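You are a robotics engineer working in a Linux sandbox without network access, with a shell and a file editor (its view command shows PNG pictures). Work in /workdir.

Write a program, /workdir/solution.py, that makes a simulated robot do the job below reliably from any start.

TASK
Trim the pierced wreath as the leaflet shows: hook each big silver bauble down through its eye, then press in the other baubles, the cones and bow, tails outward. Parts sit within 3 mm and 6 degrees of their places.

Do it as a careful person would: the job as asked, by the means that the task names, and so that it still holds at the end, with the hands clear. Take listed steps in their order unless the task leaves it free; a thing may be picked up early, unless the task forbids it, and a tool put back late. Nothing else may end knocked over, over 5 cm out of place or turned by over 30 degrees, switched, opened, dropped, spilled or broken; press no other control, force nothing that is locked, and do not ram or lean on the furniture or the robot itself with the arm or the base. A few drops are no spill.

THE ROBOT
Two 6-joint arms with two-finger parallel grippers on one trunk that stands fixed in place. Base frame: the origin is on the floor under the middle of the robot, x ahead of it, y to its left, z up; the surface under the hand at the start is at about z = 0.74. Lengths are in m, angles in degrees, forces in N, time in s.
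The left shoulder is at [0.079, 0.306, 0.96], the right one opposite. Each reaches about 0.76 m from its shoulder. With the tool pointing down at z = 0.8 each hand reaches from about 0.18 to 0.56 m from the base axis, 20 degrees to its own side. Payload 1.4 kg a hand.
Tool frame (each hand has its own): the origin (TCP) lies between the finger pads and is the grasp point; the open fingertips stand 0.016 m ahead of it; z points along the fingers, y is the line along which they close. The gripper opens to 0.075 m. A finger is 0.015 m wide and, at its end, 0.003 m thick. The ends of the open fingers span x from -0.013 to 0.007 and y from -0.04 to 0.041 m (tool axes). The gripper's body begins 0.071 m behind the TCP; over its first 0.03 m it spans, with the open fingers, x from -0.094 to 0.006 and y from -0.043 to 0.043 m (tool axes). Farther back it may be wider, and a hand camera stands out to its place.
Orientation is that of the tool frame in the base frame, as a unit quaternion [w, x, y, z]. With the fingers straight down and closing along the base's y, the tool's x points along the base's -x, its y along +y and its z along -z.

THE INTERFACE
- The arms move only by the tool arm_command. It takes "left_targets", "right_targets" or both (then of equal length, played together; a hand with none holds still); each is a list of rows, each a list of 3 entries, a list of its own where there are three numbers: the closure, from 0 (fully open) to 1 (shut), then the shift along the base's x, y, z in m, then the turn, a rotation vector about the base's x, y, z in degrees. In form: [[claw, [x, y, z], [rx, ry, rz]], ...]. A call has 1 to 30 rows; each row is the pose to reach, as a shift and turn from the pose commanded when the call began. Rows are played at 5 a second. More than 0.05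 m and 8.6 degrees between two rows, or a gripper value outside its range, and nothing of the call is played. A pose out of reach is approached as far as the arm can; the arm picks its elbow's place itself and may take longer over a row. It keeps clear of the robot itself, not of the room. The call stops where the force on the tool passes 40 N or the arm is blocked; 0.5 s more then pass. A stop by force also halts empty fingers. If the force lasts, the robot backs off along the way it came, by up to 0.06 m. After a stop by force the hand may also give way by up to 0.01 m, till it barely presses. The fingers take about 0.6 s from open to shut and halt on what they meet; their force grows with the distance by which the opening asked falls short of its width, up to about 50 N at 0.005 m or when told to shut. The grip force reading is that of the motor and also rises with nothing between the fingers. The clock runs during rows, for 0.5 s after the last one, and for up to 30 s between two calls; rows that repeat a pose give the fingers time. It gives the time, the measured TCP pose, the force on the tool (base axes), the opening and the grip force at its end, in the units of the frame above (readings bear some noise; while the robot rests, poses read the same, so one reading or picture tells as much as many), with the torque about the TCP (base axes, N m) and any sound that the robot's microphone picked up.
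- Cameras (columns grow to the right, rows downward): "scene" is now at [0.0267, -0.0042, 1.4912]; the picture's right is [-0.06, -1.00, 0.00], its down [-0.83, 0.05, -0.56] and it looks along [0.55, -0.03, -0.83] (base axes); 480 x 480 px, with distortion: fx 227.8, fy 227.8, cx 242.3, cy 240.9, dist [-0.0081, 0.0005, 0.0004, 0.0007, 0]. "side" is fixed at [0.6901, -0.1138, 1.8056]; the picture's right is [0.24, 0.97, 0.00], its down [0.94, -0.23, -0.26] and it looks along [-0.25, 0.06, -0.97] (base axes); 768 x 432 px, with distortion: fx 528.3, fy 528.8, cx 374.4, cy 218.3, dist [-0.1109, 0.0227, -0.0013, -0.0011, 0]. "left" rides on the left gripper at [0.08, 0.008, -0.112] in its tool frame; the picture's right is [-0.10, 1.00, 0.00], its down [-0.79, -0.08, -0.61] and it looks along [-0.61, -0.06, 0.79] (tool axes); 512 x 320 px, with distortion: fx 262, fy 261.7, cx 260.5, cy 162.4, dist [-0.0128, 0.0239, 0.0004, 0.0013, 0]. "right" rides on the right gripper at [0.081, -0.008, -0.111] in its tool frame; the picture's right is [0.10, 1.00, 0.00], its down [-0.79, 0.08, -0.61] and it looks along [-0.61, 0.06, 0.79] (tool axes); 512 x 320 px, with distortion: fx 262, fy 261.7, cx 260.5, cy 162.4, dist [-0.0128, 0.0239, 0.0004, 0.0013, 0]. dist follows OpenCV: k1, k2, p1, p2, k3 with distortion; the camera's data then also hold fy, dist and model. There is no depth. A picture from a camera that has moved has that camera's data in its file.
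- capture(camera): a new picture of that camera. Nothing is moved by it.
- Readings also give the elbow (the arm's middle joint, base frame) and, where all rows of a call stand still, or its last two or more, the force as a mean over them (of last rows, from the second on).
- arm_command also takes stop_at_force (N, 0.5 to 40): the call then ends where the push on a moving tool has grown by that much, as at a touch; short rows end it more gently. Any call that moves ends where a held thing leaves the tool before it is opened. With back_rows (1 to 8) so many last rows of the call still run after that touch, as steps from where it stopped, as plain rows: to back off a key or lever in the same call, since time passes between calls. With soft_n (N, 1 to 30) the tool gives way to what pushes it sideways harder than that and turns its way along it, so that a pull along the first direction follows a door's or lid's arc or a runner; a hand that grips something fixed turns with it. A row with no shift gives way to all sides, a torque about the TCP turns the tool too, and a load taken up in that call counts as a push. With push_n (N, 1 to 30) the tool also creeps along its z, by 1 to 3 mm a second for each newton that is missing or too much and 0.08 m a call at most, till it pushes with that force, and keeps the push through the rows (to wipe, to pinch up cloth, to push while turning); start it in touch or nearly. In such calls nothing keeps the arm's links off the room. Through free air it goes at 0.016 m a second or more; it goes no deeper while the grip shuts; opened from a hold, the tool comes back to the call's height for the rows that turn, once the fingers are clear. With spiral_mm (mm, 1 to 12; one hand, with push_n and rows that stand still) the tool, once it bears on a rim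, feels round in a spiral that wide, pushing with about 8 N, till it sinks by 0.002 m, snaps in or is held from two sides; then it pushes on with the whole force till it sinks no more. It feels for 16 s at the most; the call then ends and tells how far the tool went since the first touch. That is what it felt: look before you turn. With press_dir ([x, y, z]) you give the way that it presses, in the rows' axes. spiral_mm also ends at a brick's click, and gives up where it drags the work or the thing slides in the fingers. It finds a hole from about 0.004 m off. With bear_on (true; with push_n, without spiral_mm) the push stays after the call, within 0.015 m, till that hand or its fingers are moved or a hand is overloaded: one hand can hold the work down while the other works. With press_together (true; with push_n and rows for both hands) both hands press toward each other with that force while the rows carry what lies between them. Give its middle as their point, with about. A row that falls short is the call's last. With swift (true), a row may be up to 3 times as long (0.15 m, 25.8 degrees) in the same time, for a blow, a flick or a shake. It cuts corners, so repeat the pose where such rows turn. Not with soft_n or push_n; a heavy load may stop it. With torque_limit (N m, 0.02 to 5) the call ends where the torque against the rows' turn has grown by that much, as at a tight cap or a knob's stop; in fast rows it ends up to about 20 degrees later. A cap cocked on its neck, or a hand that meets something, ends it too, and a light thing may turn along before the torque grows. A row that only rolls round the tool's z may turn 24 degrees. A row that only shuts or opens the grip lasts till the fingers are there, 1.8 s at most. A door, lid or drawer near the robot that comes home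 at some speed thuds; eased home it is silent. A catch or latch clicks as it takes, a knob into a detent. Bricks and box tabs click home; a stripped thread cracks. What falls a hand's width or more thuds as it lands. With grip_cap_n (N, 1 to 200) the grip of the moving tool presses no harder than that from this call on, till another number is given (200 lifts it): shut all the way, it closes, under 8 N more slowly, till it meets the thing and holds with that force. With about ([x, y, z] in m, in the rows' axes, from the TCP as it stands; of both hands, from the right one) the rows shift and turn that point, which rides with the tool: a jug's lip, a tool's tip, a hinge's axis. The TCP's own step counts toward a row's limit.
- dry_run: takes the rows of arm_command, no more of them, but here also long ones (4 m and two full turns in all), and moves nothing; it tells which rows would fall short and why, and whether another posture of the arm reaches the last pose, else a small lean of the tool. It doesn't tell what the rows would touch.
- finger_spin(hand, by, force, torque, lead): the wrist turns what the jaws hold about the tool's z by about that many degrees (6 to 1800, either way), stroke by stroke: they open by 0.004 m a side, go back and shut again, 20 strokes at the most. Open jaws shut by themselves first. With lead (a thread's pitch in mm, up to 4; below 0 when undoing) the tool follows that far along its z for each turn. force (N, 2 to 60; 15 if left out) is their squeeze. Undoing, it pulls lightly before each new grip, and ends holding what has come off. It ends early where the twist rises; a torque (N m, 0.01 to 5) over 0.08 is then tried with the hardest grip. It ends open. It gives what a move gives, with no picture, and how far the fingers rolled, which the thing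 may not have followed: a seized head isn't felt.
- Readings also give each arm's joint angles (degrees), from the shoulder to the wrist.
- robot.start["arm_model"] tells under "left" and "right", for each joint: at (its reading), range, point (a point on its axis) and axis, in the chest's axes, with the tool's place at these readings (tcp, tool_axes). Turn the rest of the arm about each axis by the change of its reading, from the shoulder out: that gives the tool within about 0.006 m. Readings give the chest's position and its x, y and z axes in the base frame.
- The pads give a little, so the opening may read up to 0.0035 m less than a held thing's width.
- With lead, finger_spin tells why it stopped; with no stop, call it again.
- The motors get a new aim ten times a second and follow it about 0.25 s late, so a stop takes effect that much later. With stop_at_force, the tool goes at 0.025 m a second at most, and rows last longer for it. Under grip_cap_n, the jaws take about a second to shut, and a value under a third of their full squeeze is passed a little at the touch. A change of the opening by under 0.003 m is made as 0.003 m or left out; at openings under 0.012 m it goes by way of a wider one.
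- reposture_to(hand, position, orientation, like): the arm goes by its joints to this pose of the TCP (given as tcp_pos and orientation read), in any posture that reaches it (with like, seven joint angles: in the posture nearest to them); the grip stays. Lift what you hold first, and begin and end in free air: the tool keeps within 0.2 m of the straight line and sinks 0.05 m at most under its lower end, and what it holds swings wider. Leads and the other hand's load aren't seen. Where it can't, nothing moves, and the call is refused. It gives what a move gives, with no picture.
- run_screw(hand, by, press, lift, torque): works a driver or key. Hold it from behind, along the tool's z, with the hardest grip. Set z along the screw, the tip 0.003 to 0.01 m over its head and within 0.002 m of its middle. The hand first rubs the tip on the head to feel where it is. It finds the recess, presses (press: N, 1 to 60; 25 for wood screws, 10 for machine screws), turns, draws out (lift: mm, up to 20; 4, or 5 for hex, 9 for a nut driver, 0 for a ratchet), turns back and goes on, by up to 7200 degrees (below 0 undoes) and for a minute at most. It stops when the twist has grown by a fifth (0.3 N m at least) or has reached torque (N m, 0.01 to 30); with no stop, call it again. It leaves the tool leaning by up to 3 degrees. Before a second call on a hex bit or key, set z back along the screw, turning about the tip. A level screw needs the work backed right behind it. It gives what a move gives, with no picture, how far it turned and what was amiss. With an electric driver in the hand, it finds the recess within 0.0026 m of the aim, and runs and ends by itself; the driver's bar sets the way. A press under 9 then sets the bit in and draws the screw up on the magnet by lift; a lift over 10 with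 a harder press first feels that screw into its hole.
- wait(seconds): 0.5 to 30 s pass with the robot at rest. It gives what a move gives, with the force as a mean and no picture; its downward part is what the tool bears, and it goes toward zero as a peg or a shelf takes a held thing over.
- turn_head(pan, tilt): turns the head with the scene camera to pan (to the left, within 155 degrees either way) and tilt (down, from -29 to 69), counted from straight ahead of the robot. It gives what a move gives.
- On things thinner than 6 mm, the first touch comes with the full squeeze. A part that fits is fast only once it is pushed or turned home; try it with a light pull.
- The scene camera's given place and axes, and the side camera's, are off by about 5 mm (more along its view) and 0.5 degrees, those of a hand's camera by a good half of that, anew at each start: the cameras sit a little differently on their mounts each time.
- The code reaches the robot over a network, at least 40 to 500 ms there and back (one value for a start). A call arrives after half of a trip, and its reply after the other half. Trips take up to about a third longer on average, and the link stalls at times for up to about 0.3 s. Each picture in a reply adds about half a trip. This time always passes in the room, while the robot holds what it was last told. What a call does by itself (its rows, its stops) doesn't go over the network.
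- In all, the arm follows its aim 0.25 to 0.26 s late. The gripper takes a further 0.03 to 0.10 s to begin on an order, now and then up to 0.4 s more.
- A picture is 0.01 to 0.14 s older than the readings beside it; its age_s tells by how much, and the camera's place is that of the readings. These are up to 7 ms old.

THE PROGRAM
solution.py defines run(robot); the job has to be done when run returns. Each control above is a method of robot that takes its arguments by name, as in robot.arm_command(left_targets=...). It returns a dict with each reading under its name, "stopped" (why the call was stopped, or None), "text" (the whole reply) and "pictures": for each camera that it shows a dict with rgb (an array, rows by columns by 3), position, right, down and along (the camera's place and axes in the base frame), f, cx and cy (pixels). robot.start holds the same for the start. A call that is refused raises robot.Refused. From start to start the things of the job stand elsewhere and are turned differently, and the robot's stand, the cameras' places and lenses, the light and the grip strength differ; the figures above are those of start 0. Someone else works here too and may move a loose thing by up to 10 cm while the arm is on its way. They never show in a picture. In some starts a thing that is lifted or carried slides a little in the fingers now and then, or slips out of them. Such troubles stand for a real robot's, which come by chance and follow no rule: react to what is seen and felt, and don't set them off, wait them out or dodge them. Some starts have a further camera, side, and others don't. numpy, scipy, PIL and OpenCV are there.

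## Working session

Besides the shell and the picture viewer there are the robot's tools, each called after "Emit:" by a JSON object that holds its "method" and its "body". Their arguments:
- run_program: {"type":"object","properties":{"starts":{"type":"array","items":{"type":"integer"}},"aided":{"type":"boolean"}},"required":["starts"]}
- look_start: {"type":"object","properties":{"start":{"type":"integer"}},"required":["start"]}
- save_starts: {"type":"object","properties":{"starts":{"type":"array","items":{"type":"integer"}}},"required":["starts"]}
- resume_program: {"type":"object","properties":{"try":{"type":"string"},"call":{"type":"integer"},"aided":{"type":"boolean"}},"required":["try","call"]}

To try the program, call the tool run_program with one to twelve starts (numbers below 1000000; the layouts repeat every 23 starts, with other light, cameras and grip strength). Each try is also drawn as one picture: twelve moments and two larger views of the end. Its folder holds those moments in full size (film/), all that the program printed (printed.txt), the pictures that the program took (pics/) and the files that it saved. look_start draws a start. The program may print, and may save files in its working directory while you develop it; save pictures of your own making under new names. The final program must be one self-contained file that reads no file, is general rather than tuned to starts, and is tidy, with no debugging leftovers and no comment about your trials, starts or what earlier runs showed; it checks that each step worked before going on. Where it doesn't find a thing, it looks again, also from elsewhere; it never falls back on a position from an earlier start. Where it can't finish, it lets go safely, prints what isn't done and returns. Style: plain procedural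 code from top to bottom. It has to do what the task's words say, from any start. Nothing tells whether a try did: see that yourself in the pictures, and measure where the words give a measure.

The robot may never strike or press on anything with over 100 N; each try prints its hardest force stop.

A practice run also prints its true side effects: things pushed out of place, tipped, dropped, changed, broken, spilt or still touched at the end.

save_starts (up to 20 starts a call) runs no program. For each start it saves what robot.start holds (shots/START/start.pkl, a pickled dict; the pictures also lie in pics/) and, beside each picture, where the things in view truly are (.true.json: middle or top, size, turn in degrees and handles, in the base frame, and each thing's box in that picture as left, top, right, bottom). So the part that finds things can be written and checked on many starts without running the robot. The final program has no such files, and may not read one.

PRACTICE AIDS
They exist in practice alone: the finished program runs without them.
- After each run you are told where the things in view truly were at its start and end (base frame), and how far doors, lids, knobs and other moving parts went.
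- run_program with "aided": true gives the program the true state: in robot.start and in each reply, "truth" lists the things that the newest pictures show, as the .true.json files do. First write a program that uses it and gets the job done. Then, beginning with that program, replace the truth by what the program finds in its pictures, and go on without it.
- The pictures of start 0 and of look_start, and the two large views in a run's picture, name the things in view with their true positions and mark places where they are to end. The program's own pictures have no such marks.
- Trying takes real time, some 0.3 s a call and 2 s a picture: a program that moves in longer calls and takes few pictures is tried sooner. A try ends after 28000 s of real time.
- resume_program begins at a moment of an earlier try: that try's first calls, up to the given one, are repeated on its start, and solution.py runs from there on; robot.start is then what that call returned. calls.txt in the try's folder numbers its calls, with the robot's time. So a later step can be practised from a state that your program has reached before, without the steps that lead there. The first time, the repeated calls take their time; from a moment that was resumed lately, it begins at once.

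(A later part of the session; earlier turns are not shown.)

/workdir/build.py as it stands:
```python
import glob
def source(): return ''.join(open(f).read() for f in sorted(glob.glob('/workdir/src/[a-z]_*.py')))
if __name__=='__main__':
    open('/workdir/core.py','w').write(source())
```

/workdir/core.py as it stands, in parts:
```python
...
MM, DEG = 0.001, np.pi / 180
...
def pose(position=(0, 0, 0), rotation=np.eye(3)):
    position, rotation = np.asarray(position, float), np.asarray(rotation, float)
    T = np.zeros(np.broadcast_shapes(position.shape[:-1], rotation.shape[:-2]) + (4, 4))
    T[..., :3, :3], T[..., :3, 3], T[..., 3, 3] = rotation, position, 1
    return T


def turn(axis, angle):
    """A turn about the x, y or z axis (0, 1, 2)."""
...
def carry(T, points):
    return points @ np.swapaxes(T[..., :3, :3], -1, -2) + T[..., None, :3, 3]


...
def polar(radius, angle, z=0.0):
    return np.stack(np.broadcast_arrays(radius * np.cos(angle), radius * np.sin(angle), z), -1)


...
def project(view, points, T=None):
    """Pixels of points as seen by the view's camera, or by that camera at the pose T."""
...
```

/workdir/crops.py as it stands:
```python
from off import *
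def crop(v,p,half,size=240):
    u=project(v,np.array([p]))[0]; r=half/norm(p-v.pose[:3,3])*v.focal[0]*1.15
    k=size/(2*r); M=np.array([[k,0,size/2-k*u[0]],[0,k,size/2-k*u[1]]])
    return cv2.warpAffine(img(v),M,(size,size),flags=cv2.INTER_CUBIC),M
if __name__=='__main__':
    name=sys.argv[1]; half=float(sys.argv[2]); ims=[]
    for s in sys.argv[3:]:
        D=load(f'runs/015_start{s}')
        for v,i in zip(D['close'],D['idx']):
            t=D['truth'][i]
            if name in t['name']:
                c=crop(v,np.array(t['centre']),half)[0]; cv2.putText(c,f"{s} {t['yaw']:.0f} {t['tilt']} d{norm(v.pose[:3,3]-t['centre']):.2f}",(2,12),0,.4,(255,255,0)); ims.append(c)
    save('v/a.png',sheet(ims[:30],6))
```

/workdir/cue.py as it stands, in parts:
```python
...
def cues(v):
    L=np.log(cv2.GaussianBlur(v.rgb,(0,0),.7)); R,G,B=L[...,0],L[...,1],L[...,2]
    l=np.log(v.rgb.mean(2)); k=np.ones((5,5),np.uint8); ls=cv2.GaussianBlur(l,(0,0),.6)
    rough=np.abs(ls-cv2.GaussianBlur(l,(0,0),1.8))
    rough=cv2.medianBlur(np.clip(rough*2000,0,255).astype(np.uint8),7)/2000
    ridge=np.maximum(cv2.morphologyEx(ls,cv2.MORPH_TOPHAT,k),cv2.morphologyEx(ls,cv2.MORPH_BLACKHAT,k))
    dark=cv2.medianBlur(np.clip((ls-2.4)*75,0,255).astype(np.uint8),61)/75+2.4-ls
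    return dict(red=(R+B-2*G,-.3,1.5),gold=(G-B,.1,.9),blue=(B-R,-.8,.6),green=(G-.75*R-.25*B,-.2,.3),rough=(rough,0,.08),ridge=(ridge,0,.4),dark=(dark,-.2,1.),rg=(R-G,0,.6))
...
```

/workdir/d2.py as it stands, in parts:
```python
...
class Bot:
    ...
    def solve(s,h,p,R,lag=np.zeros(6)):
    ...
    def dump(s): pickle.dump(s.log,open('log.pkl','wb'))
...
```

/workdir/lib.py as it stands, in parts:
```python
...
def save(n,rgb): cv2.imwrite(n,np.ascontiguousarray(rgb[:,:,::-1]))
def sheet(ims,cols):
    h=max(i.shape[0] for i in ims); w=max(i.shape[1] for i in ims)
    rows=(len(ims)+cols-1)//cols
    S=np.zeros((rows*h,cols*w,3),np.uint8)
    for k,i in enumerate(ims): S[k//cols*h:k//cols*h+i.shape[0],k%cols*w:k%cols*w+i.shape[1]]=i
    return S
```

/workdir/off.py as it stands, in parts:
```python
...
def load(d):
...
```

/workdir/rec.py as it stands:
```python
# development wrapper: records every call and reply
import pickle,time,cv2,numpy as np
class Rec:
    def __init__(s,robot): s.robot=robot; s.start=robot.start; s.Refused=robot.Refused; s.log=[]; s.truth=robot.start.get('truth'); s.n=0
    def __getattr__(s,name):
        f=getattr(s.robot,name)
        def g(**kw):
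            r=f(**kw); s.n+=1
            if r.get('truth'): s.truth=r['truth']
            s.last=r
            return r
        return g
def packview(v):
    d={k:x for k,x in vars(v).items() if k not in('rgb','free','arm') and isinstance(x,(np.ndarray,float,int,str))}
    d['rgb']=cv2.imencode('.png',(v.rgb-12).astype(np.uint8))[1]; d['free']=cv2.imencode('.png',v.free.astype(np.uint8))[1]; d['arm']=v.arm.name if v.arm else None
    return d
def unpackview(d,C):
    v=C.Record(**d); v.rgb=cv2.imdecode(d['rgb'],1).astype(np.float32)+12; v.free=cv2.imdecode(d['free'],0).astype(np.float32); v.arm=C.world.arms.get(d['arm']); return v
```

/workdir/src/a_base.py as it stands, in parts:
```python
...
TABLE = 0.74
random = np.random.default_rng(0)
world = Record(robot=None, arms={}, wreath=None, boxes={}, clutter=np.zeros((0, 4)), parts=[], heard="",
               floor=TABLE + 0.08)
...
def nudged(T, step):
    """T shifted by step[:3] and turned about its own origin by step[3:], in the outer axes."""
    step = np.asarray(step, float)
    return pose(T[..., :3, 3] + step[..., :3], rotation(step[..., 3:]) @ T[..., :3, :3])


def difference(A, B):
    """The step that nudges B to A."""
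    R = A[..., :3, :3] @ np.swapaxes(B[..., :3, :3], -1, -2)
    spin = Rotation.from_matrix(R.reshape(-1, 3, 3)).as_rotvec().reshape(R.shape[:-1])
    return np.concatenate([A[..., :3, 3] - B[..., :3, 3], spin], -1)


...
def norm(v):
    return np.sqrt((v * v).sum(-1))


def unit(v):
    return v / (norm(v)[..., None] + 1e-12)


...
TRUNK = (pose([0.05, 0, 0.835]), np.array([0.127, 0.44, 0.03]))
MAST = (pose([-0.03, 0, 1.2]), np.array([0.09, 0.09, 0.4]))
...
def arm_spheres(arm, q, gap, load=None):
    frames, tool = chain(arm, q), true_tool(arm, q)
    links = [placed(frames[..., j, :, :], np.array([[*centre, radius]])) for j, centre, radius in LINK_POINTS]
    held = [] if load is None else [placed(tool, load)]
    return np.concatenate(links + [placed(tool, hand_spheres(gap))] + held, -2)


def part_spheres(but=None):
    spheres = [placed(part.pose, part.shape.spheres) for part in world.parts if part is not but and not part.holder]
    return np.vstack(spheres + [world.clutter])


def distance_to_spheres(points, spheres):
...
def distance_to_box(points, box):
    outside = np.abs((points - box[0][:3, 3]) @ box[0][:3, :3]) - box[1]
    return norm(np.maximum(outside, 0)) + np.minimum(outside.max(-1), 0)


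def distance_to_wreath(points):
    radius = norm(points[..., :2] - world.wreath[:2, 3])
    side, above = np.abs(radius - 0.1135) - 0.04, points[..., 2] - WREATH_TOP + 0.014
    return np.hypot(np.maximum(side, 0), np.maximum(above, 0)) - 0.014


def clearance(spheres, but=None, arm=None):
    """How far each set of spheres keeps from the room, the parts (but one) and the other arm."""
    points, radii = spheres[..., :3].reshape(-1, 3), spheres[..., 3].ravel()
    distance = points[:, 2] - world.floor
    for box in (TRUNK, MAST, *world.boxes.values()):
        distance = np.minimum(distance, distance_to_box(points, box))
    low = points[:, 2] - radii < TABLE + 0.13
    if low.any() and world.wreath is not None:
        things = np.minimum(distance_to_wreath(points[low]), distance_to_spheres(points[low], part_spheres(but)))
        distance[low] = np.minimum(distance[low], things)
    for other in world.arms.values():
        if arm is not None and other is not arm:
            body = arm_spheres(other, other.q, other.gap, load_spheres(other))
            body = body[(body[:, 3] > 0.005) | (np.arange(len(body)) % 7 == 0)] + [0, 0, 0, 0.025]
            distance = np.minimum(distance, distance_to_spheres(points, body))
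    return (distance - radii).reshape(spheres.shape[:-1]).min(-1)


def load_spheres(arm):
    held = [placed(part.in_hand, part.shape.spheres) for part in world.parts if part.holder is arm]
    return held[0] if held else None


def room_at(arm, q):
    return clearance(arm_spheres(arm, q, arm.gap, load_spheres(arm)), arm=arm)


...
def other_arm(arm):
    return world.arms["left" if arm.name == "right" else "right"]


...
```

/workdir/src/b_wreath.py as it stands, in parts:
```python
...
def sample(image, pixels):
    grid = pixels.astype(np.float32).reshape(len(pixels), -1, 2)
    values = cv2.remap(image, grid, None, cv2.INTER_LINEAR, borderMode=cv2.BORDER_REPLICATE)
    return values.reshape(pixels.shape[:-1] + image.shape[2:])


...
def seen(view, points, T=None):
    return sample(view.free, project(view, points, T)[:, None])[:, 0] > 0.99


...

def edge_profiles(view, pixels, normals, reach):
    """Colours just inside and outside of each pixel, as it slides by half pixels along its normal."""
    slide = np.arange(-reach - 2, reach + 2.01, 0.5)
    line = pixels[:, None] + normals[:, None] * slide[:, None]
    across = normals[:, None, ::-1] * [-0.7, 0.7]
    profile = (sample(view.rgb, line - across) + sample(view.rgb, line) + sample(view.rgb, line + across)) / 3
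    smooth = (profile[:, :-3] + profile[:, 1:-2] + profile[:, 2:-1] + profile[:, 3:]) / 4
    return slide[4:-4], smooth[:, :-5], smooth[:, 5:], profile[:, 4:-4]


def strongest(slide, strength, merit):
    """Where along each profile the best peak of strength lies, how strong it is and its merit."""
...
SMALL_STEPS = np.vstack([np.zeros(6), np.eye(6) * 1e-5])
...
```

View /workdir/v/a.png

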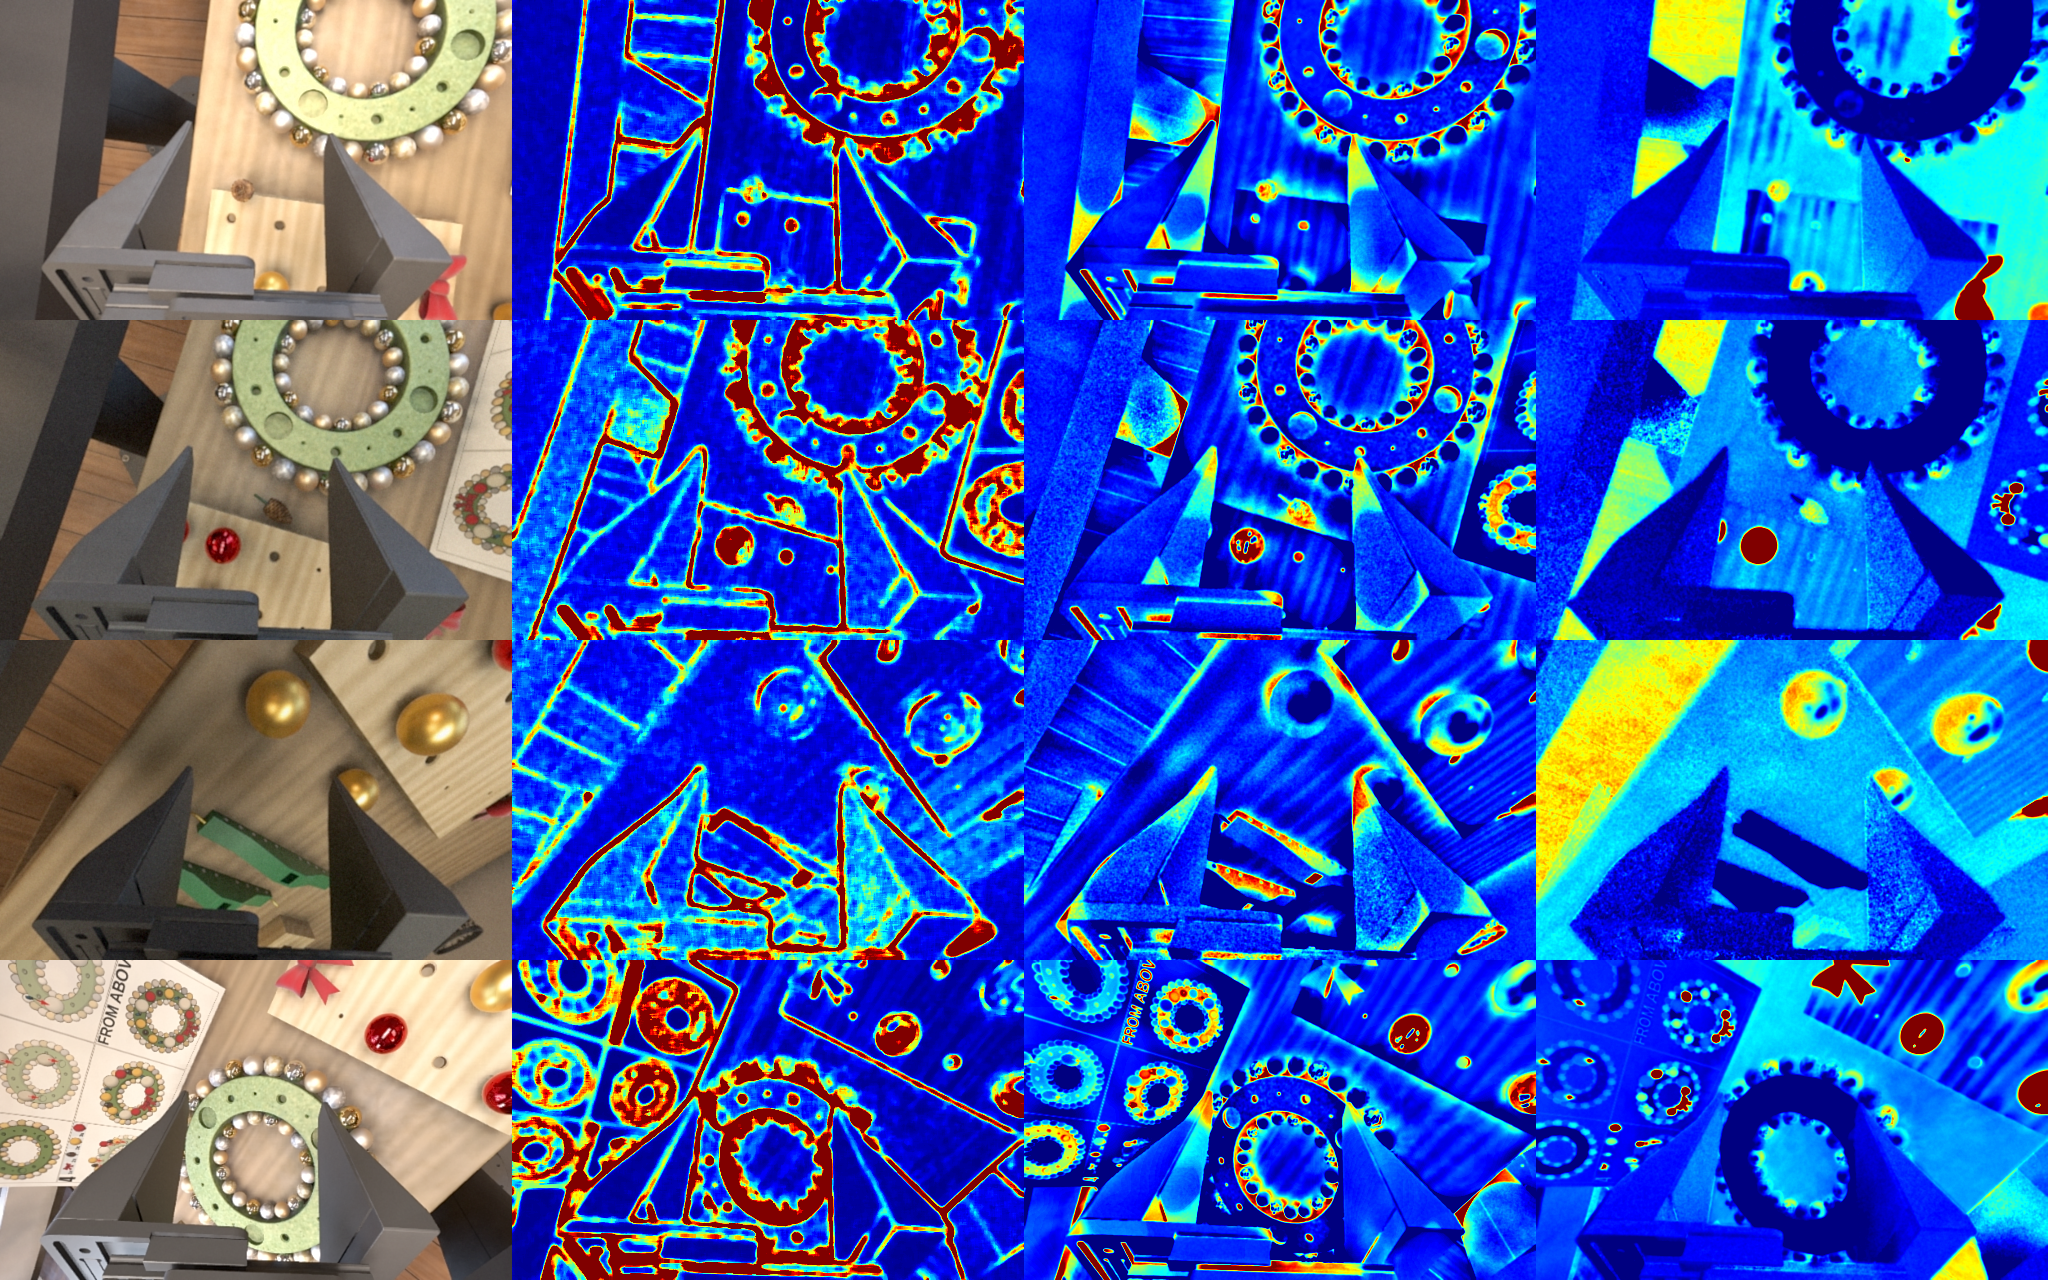

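```bash
cd /workdir && cat > shp.py <<'EOF'
# development: parametric shapes and a fitter that also adjusts their dimensions
from off import *
from crops import crop
def ball(n):
    k=np.arange(n)+.5; z=1-2*k/n; return polar(np.sqrt(1-z*z),k*2.399963,z)
def lathe(profile,n=24):
    return np.vstack([polar(r,np.arange(n)*2*np.pi/n,z) for r,z in profile])
def rbox(half,r):
    b=ball(150); return np.sign(b)*(np.array(half)-r)+b*r
def seg(a,b,n): return np.linspace(a,b,n)
def small(p): return [ball(800)*p['r'],lathe([(p['nr'],-19),(p['nr'],-p['nl'])])],[]
def cone(p):
    return [lathe([(p['r0'],p['zb']),(p['r1'],-10),(p['r2'],-4),(p['r3'],3),(p['r4'],10),(p['r5'],17),(p['r6'],22),(1.5,p['zt'])]),lathe([(p['sr'],-15),(p['sr'],p['zs']+1.3),(p['sr']-1,p['zs'])],12)],[]
def big(p):
    T=turn(1,114*DEG); a=np.linspace(.5,2*np.pi-.5,24)
    ring=np.stack([0*a,p['rr']*np.sin(a),p['rc']-p['rr']*np.cos(a)],1)
    return [ball(800)*p['r'],carry(T,lathe([(p['cr'],28),(p['cr'],p['cl'])]))],[carry(T,ring)]
def hook(p):
    return [rbox([p['bx'],p['by'],p['bz']],p['br'])],[seg([-p['lx'],0,p['zb']],[-p['lx2'],0,-p['ll']],18),seg([p['sx'],0,p['zb']],[p['sx2'],0,-p['sl']],9)]
def bow(p):
    loop=[]
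    for k in range(6):
        y,z=p[f'y{k}'],p[f'z{k}']
        loop+=[[p[f'f{k}'],y,z],[-p[f'b{k}'],y+p[f'd{k}'],z]]
    loop=np.array(loop)
    A,B,Cc,Dd,N=[[p['ax'],p['ay'],p['az']],[p['bx'],p['by'],p['az']],[p['cx'],p['cy'],p['cz']],[p['dx'],p['dy'],p['cz']],[p['nx'],p['ny'],p['cz']]]
    M=(np.array(A)+B)/2
    half=[loop,np.array([A,Cc,N,M]),np.array([B,Dd,N,M])]
    return [rbox([p['kx'],p['ky'],p['kz']],p['kr']),lathe([(p['sr'],-6),(p['sr'],p['zs']+1.3),(p['sr']-1,p['zs'])],12)]+half+[h*[1,-1,1] for h in half],[]
PAR=dict(red=dict(r=21,nr=4.75,nl=32),gold=dict(r=21,nr=4.75,nl=32),
 cone=dict(r0=9,r1=11.5,r2=13,r3=12.8,r4=11.2,r5=8,r6=5,zb=-15,zt=25,sr=2,zs=-35),
 silver=dict(r=28.5,cr=4,cl=36,rr=5,rc=41.5),
 hook=dict(bx=6.5,by=4,bz=7,br=1.5,lx=9.5,lx2=9.5,sx=9.5,sx2=9.5,zb=-3,ll=37,sl=19),
 bow=dict(kx=8.5,ky=7,kz=7,kr=3,sr=2,zs=-27,ax=8,ay=0,az=-4,bx=5,by=8,cx=56,cy=14,cz=-5,dx=47,dy=32,nx=43,ny=19,
   **{f'{n}{k}':v for k,row in enumerate([(7,3,5,6,0),(22,11,8,12,0),(34,12,11,17,-2),(39,5,12,19,-3),(34,-3,11,17,-2),(7,-3,5,6,0)]) for n,v in zip('yzfbd',row)}))
MK=dict(red=small,gold=small,cone=cone,silver=big,hook=hook,bow=bow)
KIND={'big eyed bauble':'silver','beaded wreath hook':'hook','capless red bauble':'red','capless gold bauble':'gold','stemmed pine cone':'cone','velvet bow':'bow'}
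def make(kind,p=None):
    a,b=MK[kind](p or PAR[kind]); return Record(kind=kind,solids=[x*MM for x in a],wires=[x*MM for x in b])
def draw(v,shape,T,half=.045,size=240):
    c,M=crop(v,T[:3,3],half,size)
    f=lambda P:np.round((project(v,carry(T,P))@M[:,:2].T+M[:,2])*16).astype(np.int32)
    for s in shape.solids: cv2.polylines(c,[cv2.convexHull(f(s))],True,(0,255,0),1,cv2.LINE_AA,4)
    for w in shape.wires:
        for u in f(w): cv2.circle(c,tuple(u),12,(255,0,0),-1,cv2.LINE_AA,4)
    return c
if __name__=='__main__':
    ims=[]
    for s in (1,5,9,12,7):
        D=load(f'runs/015_start{s}')
        for v,i in zip(D['close'],D['idx']):
            t=D['truth'][i]
            if 'bow' in t['name']:
                T=pose(t['centre'])@turn(2,t['yaw']*DEG)@turn(2,-np.pi/2)@pose([-.019,0,.006])
                ims.append(draw(v,make('bow'),T,.055,300))
    save('v/a.png',sheet(ims,5))
EOF
python3 shp.py
```

```text
(no output)
```

View /workdir/v/a.png

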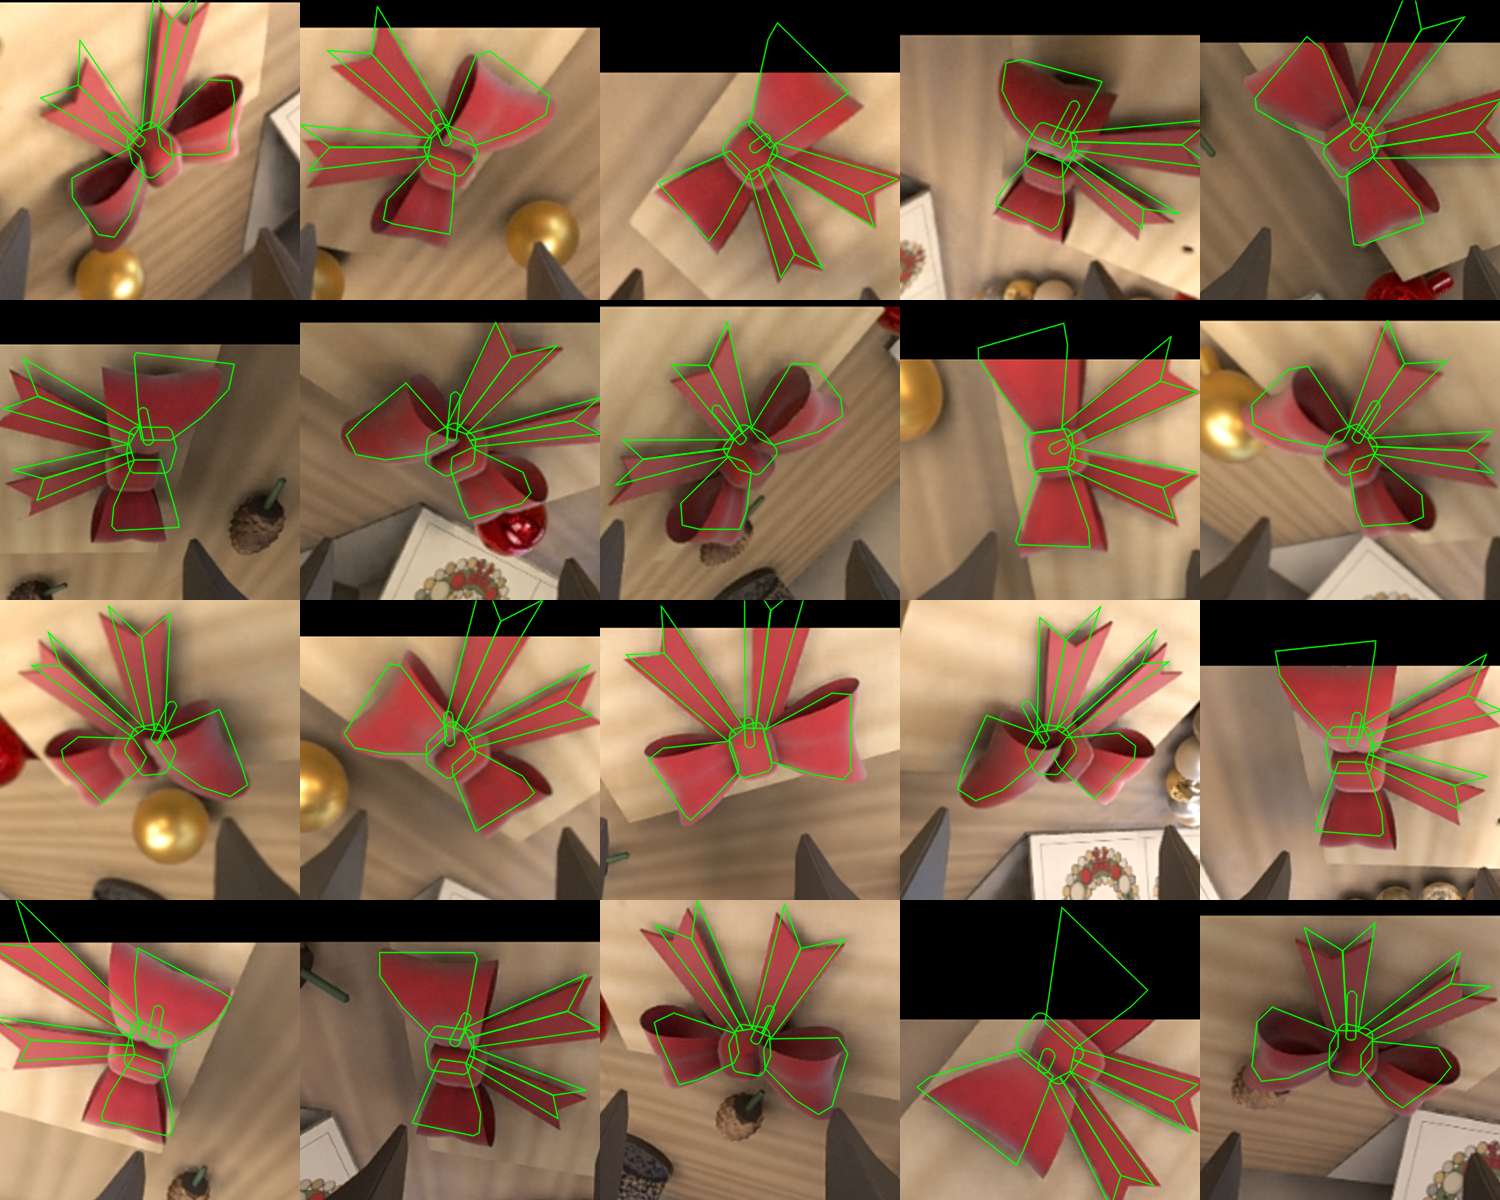

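```bash
cd /workdir && python3 - <<'EOF'
s=open('src/a_base.py').read()
old=s[s.index('def clearance('):s.index('def load_spheres')]
new='''def distance_to_room(points, but=None):
    """How far points are from the fixed things, the wreath and the loose parts (but one)."""
    distance = np.min([distance_to_box(points, box) for box in (TRUNK, MAST, *world.boxes.values())], 0)
    low = points[:, 2] < TABLE + 0.2
    if low.any() and world.wreath is not None:
        things = np.minimum(distance_to_wreath(points[low]), distance_to_spheres(points[low], part_spheres(but)))
        distance[low] = np.minimum(distance[low], things)
    return distance


def distance_to_arm(points, arm):
    body = arm_spheres(arm, arm.q, arm.gap, load_spheres(arm))
    return distance_to_spheres(points, body[(body[:, 3] > 0.005) | (np.arange(len(body)) % 5 == 0)] + [0, 0, 0, 0.025])


def clearance(spheres, but=None, arm=None):
    """How far each set of spheres keeps from the table, the room and, for an arm's spheres, the other arm."""
    points = spheres[..., :3].reshape(-1, 3)
    distance = np.minimum(points[:, 2] - world.floor, distance_to_room(points, but))
    if arm is not None:
        distance = np.minimum(distance, distance_to_arm(points, other_arm(arm)))
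    return (distance.reshape(spheres.shape[:-1]) - spheres[..., 3]).min(-1)


'''
s=s.replace(old,new)
open('src/a_base.py','w').write(s)
s=open('src/b_wreath.py').read()
s=s.replace('def edge_profiles(view, pixels, normals, reach):','def edge_profiles(image, pixels, normals, reach):')
s=s.replace('(sample(view.rgb, line - across) + sample(view.rgb, line) + sample(view.rgb, line + across)) / 3','(sample(image, line - across) + sample(image, line) + sample(image, line + across)) / 3')
s=s.replace('edge_profiles(view, pixels','edge_profiles(view.rgb, pixels')
s=s.replace('arm=arm)\n    view.free','arm=arm, cues={})\n    view.free')
open('src/b_wreath.py','w').write(s)
s=open('rec.py').read()
s=s.replace("v=C.Record(**d);","v=C.Record(**d); v.cues={};")
open('rec.py','w').write(s)
EOF
cat > src/e_fit.py <<'EOF'


# ---------------------------------------------------------------- fitting shapes to pictures

def between(value, low, high):
    return np.clip((value - low) / (high - low), 0, 1)


def cue(view, name):
    """How much each pixel looks like one of the parts' materials, from 0 to 1."""
    if name not in view.cues:
        R, G, B = np.log(cv2.GaussianBlur(view.rgb, (0, 0), 0.7)).transpose(2, 0, 1)
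        light = cv2.GaussianBlur(np.log(view.rgb.mean(2)), (0, 0), 0.6)
        if name == "wire":
            box = np.ones((5, 5), np.uint8)
            ridges = [cv2.morphologyEx(light, way, box) for way in (cv2.MORPH_TOPHAT, cv2.MORPH_BLACKHAT)]
            likeness = between(np.maximum(*ridges), 0.05, 0.2)
        elif name == "cone":
            around = cv2.medianBlur(np.clip((light - 2.4) * 75, 0, 255).astype(np.uint8), 91) / 75 + 2.4
            likeness = (between(around - light, 0.05, 0.3) * between(R - G, 0.17, 0.27) * between(R - G, 0.7, 0.55)
                        * between(G - B, 0.65, 0.5))
        else:
            likeness = {"red": between(R + B - 2 * G, 0.4, 1.0),
                        "bow": between(R + B - 2 * G, 0.18, 0.4),
                        "gold": between(G - B, 0.4, 0.58) * between(R - G, 0.08, 0.16) * between(R - G, 0.7, 0.55),
                        "bead": between(B - R, 0.2, 0.55),
                        "stem": between(G - 0.85 * R - 0.15 * B, -0.04, 0.08),
                        "silver": between(B - R, -0.35, -0.15) * between(light, 4.3, 4.8)}[name]
        view.cues[name] = (likeness * view.free).astype(np.float32)
    return view.cues[name]


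def unhidden(eye, points, but=None):
    """Whether nothing in the room stands between the eye and each point."""
    steps = np.array([1, 5, 10, 16, 24, 34, 48, 70, 100, 140])[:, None] * MM
    on_the_way = points[..., None, :] + unit(eye - points)[..., None, :] * steps
    return distance_to_room(on_the_way.reshape(-1, 3), but).reshape(on_the_way.shape[:-1]).min(-1) > 0


def outline(shape, view, T):
    """Points on the outline of a shape at the pose T, their normals in the picture and their pieces' numbers."""
    hulls, rows = [], []
    for piece in shape.solids:
        pixels = project(view, carry(T, piece))
        ring = cv2.convexHull(pixels.astype(np.float32), returnPoints=False)[:, 0]
        ring = np.r_[ring, ring[0]]
        sides = np.diff(pixels[ring], axis=0)
        normals, run = unit(sides)[:, ::-1] * [1, -1], np.r_[0, np.cumsum(norm(sides))]
        at = np.arange(1, run[-1], max(2, run[-1] / 80))
        side = np.searchsorted(run, at) - 1
        share = ((at - run[side]) / norm(sides)[side])[:, None]
        rows.append((piece[ring[side]] * (1 - share) + piece[ring[side + 1]] * share, normals[side]))
        hulls.append((normals, (normals * pixels[ring[:-1]]).sum(1)))
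    for wire in shape.wires:
        rows.append((wire, unit(np.gradient(project(view, carry(T, wire)), axis=0))[:, ::-1] * [1, -1]))
    points, normals = (np.concatenate(column) for column in zip(*rows))
    pieces = np.repeat(np.arange(len(rows)), [len(row[0]) for row in rows])
    pixels, outer = project(view, carry(T, points)), np.ones(len(points), bool)
    for k, (sides, limits) in enumerate(hulls):
        outer &= (pieces == k) | ((pixels @ sides.T - limits).max(1) > 1.2)
    return points[outer], normals[outer], pieces[outer]


def find_edges(part, view, T, reach):
    """Match the visible outline of a part at the pose T to edges and thin lines in the picture."""
    shape = part.shape
    points, normals, pieces = outline(shape, view, T)
    if len(points):
        shown = seen(view, carry(T, points)) & unhidden(view.pose[:3, 3], carry(T, points), part)
        points, normals, pieces = points[shown], normals[shown], pieces[shown]
    if len(points) < 8:
        return None
    pixels = project(view, carry(T, points))
    slide, inside, outside, middle = edge_profiles(view.rgb, pixels, normals, reach + 1.5)
    light = middle.mean((1, 2))[:, None]
    strength = norm(inside - outside)[:, 3:-3] / light / 1.7
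    merit = np.minimum(strength, 0.12 + 0.2 * strength) / 0.15
    for name in set(shape.materials) - {"silver", "wire"}:
        own = np.array(shape.materials)[pieces] == name
        if own.any():
            _, within, beyond, _ = edge_profiles(cue(view, name), pixels[own], normals[own], reach + 1.5)
            merit[own] *= np.clip(2 * (within[:, 2:-4] - beyond[:, 4:-2]), 0.05, 1)
    wire = pieces >= len(shape.solids)
    before, after, on = inside[wire, :-6], outside[wire, 6:], middle[wire, 3:-3]
    strength[wire] = (norm(2 * on - before - after) - 0.8 * norm(before - after)) / light[wire] / 3.4
    merit[wire] = np.clip(strength[wire], 0, 0.1 + 0.2 * strength[wire]) / 0.1
    slide = slide[3:-3]
    offset, _, merit = strongest(slide, strength, merit * np.exp(-0.5 * (slide / reach) ** 2))
    return Record(view=view, points=points, normals=normals, pieces=pieces, trust=np.minimum(merit, 1),
                  found=pixels + normals * offset[:, None])


def edge_misses(edges, T):
    return ((project(edges.view, carry(T, edges.points)) - edges.found) * edges.normals).sum(-1)


def fit_part(part, views, T, stiffness, reaches=(8, 5, 3, 2, 2), prior=None):
    """Refine a part's pose on its outline in the views, each of which may be off by about a pixel."""
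    prior, count = T if prior is None else prior, len(part.shape.materials)
    for reach in reaches:
        matches = [edges for view in views if (edges := find_edges(part, view, T, reach))]
        slips = np.zeros((len(matches), 2))
        for _ in range(3):
            normal, gradient, couplings = stiffness.copy(), stiffness @ difference(T, prior), []
            for edges, slip in zip(matches, slips):
                misses = edge_misses(edges, nudged(T, SMALL_STEPS))
                J = np.c_[(misses[1:] - misses[0]).T / 1e-5, edges.normals]
                edges.miss = misses[0] + edges.normals @ slip
                weighted = J.T * edges.trust / (1 + (2.5 * edges.miss / reach) ** 2)
                H, g = weighted @ J, weighted @ misses[0]
                own = np.linalg.inv(H[6:, 6:] + np.eye(2) / 0.8 ** 2)
                normal += H[:6, :6] - H[:6, 6:] @ own @ H[6:, :6]
                gradient += g[:6] - H[:6, 6:] @ own @ g[6:]
                couplings.append((own, H[6:, :6], g[6:]))
            step = -np.linalg.solve(normal, gradient)
            T, slips = nudged(T, step), [-own @ (g + H @ step) for own, H, g in couplings]
    met, expected = np.zeros((2, count))
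    for edges in matches:
        met += np.bincount(edges.pieces, (edges.trust > 0.2) & (np.abs(edges.miss) < 1.2), count)
        expected += np.bincount(edges.pieces, minlength=count)
    return Record(pose=T, covariance=np.linalg.inv(normal), met=met, expected=expected, matches=matches, slips=slips)


def probe_merit(shape, views, T):
    """How well the colours agree with the shape at each of the poses T."""
    merit = np.zeros(len(T))
    for view in views:
        centres = project(view, T[:, None, :3, 3])
        radius = shape.core * view.focal[0] / norm(T[0, :3, 3] - view.pose[:3, 3])
        for name, points, weight in shape.probes:
            pixels = project(view, carry(T, points))
            likeness = cv2.GaussianBlur(cv2.dilate(cue(view, name), np.ones((1 + 2 * (name == "wire"),) * 2)), (0, 0), 1)
            counted = norm(pixels - centres) > radius if norm(points).min() > shape.core else 1
            merit += weight * (sample(likeness - 0.3 * view.free, pixels) * counted).mean(1)
    sunk = np.maximum(TABLE - 0.002 - (carry(T, shape.spheres[:, :3])[..., 2] - shape.spheres[:, 3]).min(1), 0)
    return merit / len(views) - sunk / 0.02


def likely_poses(shape, views, centre, spread):
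    """A few distinct poses near a centre that agree best with the colours in the views."""
    T = pose(centre, Rotation.random(6000, random).as_matrix())
    merit = probe_merit(shape, views, T)
    for keep, angle in ((150, 14), (80, 10), (40, 7), (20, 5), (12, 3), (6, 0)):
        marks, chosen = carry(T, shape.marks), []
        for i in np.argsort(-merit)[:600]:
            if len(chosen) < keep and (norm(marks[chosen] - marks[i]).max(-1, initial=0) > 0.006).all():
                chosen.append(i)
        T = T[chosen]
        if not angle:
            return T
        steps = random.normal(size=(len(T), 2400 // keep, 6)) * np.repeat([spread * angle / 14, angle * DEG], 3)
        trials = nudged(T[:, None], steps * (np.arange(steps.shape[1]) > 0)[:, None])
        merits = probe_merit(shape, views, trials.reshape(-1, 4, 4)).reshape(len(T), -1)
        T, merit = trials[np.arange(len(T)), merits.argmax(1)], merits.max(1)


def spring(shift, angle):
    return np.diag(np.repeat([shift, angle], 3) ** -2.0)


def search_part(part, views, centre):
    """The best fit of a part that lies near a centre, turned any way."""
    shape, spread = part.shape, part.shape.core / 3
    if shape.kind in ("red", "gold", "silver"):
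        part.shape = Record(solids=shape.solids[:1], wires=[], materials=shape.materials[:1])
        centre, spread = fit_part(part, views, pose(centre), spring(0.01, 0.01), (14, 9, 5, 3, 2)).pose[:3, 3], 0
        part.shape = shape
    fits = [fit_part(part, views, T, spring(0.005, 0.2), (5, 3, 2)) for T in likely_poses(shape, views, centre, spread)]
    return max(fits, key=lambda fit: (fit.met - 0.4 * fit.expected) @ shape.importance)
EOF
python3 build.py
cat >> shp.py <<'EOF'
def full(kind,p=None):
    s=make(kind,p); L=lambda a,b,n:np.linspace(a,b,n)*MM; p=p or PAR[kind]
    if kind in('red','gold'):
        s.materials=[kind]*2; s.core=.0235; s.importance=np.array([.2,1]); s.marks=np.array([[0,0,-.032]])
        s.probes=[(kind,L([0,0,-25],[0,0,-31],4),1)]; s.spheres=np.array([[0,0,0,21],[0,0,-23,5],[0,0,-28,5]])*MM
    if kind=='cone':
        s.materials=['cone','stem']; s.core=.013; s.importance=np.array([.3,1]); s.marks=np.array([[0,0,-.035]])
        s.probes=[('cone',lathe([(7,-12),(10,0),(7,12),(1,21)],5)*MM,1),('stem',L([0,0,-18],[0,0,-34],6),1)]
        s.spheres=np.array([[0,0,-5,12.5],[0,0,4,12.5],[0,0,14,9],[0,0,21,4],[0,0,-20,2],[0,0,-26,2],[0,0,-33,2]])*MM
    if kind=='silver':
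        s.materials=['silver','silver','wire']; s.core=.031; s.importance=np.array([.1,.5,1]); s.marks=s.wires[0][[12]]
        s.probes=[('wire',np.vstack([s.wires[0][::2],carry(turn(1,114*DEG),L([0,0,32],[0,0,36],3))]),1)]; s.spheres=np.array([[0,0,0,28.5],[29,0,-13,4],[38,0,-17,2]])*MM
    if kind=='hook':
        s.materials=['bead','wire','wire']; s.core=.008; s.importance=np.array([.5,1,1]); s.marks=np.array([s.wires[0][-1],s.wires[1][-1]])
        s.probes=[('bead',np.array([[x,0,z] for x in(-4.5,4.5) for z in(-5,5)])*MM,.7),('wire',s.wires[0][3::2],1),('wire',s.wires[1][3::2],.4)]
        s.spheres=np.vstack([[[x,0,z,.004] for x in(-.003,.003) for z in(-.003,.003)],np.c_[np.vstack(s.wires)[::2],np.full(14,.0007)]])
    if kind=='bow':
        s.materials=['bow','stem']+['bow']*6; s.core=.012; s.importance=np.ones(8); s.marks=np.array([[0,0,-.027],[.05,0,0]])
        P=np.array([[0,0,0],[-3,20,4],[6,33,5],[-13,30,5],[18,8,-5],[32,14,-5],[48,15,-5],[43,27,-5]])*MM; P=np.vstack([P,P[1:]*[1,-1,1]])
        s.probes=[('bow',P,2),('stem',L([0,0,-13],[0,0,-25],4),.3)]; s.spheres=np.r_[np.c_[P,np.full(len(P),.003)],[[0,0,-.025,.002]]]
    return s
EOF
cat > t1.py <<'EOF'
from shp import *
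import time
def setup(D):
    world.floor=TABLE
    world.parts=[Record(kind=KIND[t['name']],pose=pose(t['centre']),shape=Record(spheres=np.array([[0,0,0,min(t['size'])/2*.9 if 'bow' not in t['name'] else .012]])),holder=None) if t['name'] in KIND else None for t in D['truth']]
    P=list(world.parts); world.parts=[p for p in P if p]; return P
if __name__=='__main__':
    out={}
    for s in (1,2,5,7,9,10,12,20):
        D=load(f'runs/015_start{s}'); P=setup(D)
        for i,(p,t) in enumerate(zip(P,D['truth'])):
            if not p or p.kind not in sys.argv[1].split(','): continue
            V=[v for v,k in zip(D['close'],D['idx']) if k==i]
            if not V: continue
            old=p.shape; p.shape=full(p.kind); t0=time.time()
            f=search_part(p,V,np.array(t['centre'])); T=f.pose
            ax=T[:3,2] if p.kind!='silver' else (T@turn(1,114*DEG))[:3,2]
            print(s,i,p.kind,'tilt %d/%.1f'%(t['tilt'],np.arccos(ax[2])/DEG),(T[:3,3]-t['centre'])*1e3,f.met.astype(int),f.expected.astype(int),'%.1fs'%(time.time()-t0))
            out[s,i]=(p.kind,T,[draw(v,p.shape,T,{'hook':.04,'bow':.06,'silver':.05}.get(p.kind,.04),200) for v in V]); p.shape=old
    for k in sys.argv[1].split(','): pickle.dump({a:b[1] for a,b in out.items() if b[0]==k},open(f'v/fit_{k}.pkl','wb'))
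    save('v/a.png',sheet([c for o in out.values() for c in o[2]][:64],8))
EOF
sed -i "s/^if __name__=='__main__':\$/if 0:/" shp.py; python3 t1.py hook
```

```text
1 3 hook tilt 90/86.1 [ 9.77 -8.14  3.4 ] [49 50 18] [183  67  30] 0.3s
1 6 hook tilt 90/94.3 [  6.33 -11.     4.93] [38 47  8] [180  63  31] 0.3s
1 9 hook tilt 90/104.6 [8.75 3.17 4.02] [35 39  1] [175  68  18] 0.3s
2 3 hook tilt 90/89.7 [13.9   5.    1.59] [99 37 34] [169  70  36] 0.3s
2 6 hook tilt 90/100.3 [-14.43   1.8    5.66] [54 22  4] [131  38  16] 0.3s
2 9 hook tilt 90/149.1 [  6.52 -13.33   2.46] [72 10  3] [159  57  26] 0.3s
5 3 hook tilt 90/100.9 [12.13 -0.7   4.52] [74 54 11] [166  66  26] 0.3s
5 6 hook tilt 90/108.1 [ -0.47 -10.23   1.92] [30 11 10] [158  24  24] 0.3s
5 9 hook tilt 90/94.2 [14.16  5.14  2.69] [109  37  16] [180  66  30] 0.3s
7 3 hook tilt 90/148.9 [-3.58 11.19  0.51] [54 24  3] [167  59  19] 0.3s
7 6 hook tilt 90/93.1 [-1.9  14.07  2.85] [101  59  17] [189  68  35] 0.3s
7 9 hook tilt 90/103.3 [10.46 -0.05  5.5 ] [45 39 10] [171  68  23] 0.3s
9 3 hook tilt 90/85.4 [3.89 2.41 3.5 ] [ 0 31 28] [175  69  33] 0.3s
9 6 hook tilt 90/79.5 [3.99 1.48 3.74] [ 0 28 24] [165  44  32] 0.3s
9 9 hook tilt 90/128.3 [ 0.28 14.97  0.24] [36 53 10] [176  68  24] 0.3s
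10 3 hook tilt 90/84.0 [-3.03  8.82  1.83] [45 51  6] [183  64  30] 0.3s
10 6 hook tilt 90/85.8 [-6.39 -2.87  3.11] [ 0 26 24] [171  40  36] 0.3s
10 9 hook tilt 90/86.5 [-10.46   3.57   1.91] [70 45 14] [174  54  27] 0.3s
12 3 hook tilt 90/107.4 [9.19 3.99 5.62] [ 0 22  0] [49 35  0] 0.3s
12 6 hook tilt 90/148.8 [-0.92 -6.57 -1.55] [52 29 14] [157  61  36] 0.3s
12 9 hook tilt 90/91.3 [10.22 -7.7   1.77] [79 66 19] [175  69  33] 0.3s
20 1 hook tilt 29/138.6 [-3.96  3.27 -4.58] [ 0 31 21] [61 58 25] 0.3s
20 8 hook tilt 90/87.6 [  5.41 -12.39   2.38] [84 54 22] [180  72  36] 0.3s
20 11 hook tilt 90/93.4 [-4.53  3.99  2.76] [ 0 44 26] [178  68  30] 0.3s
```

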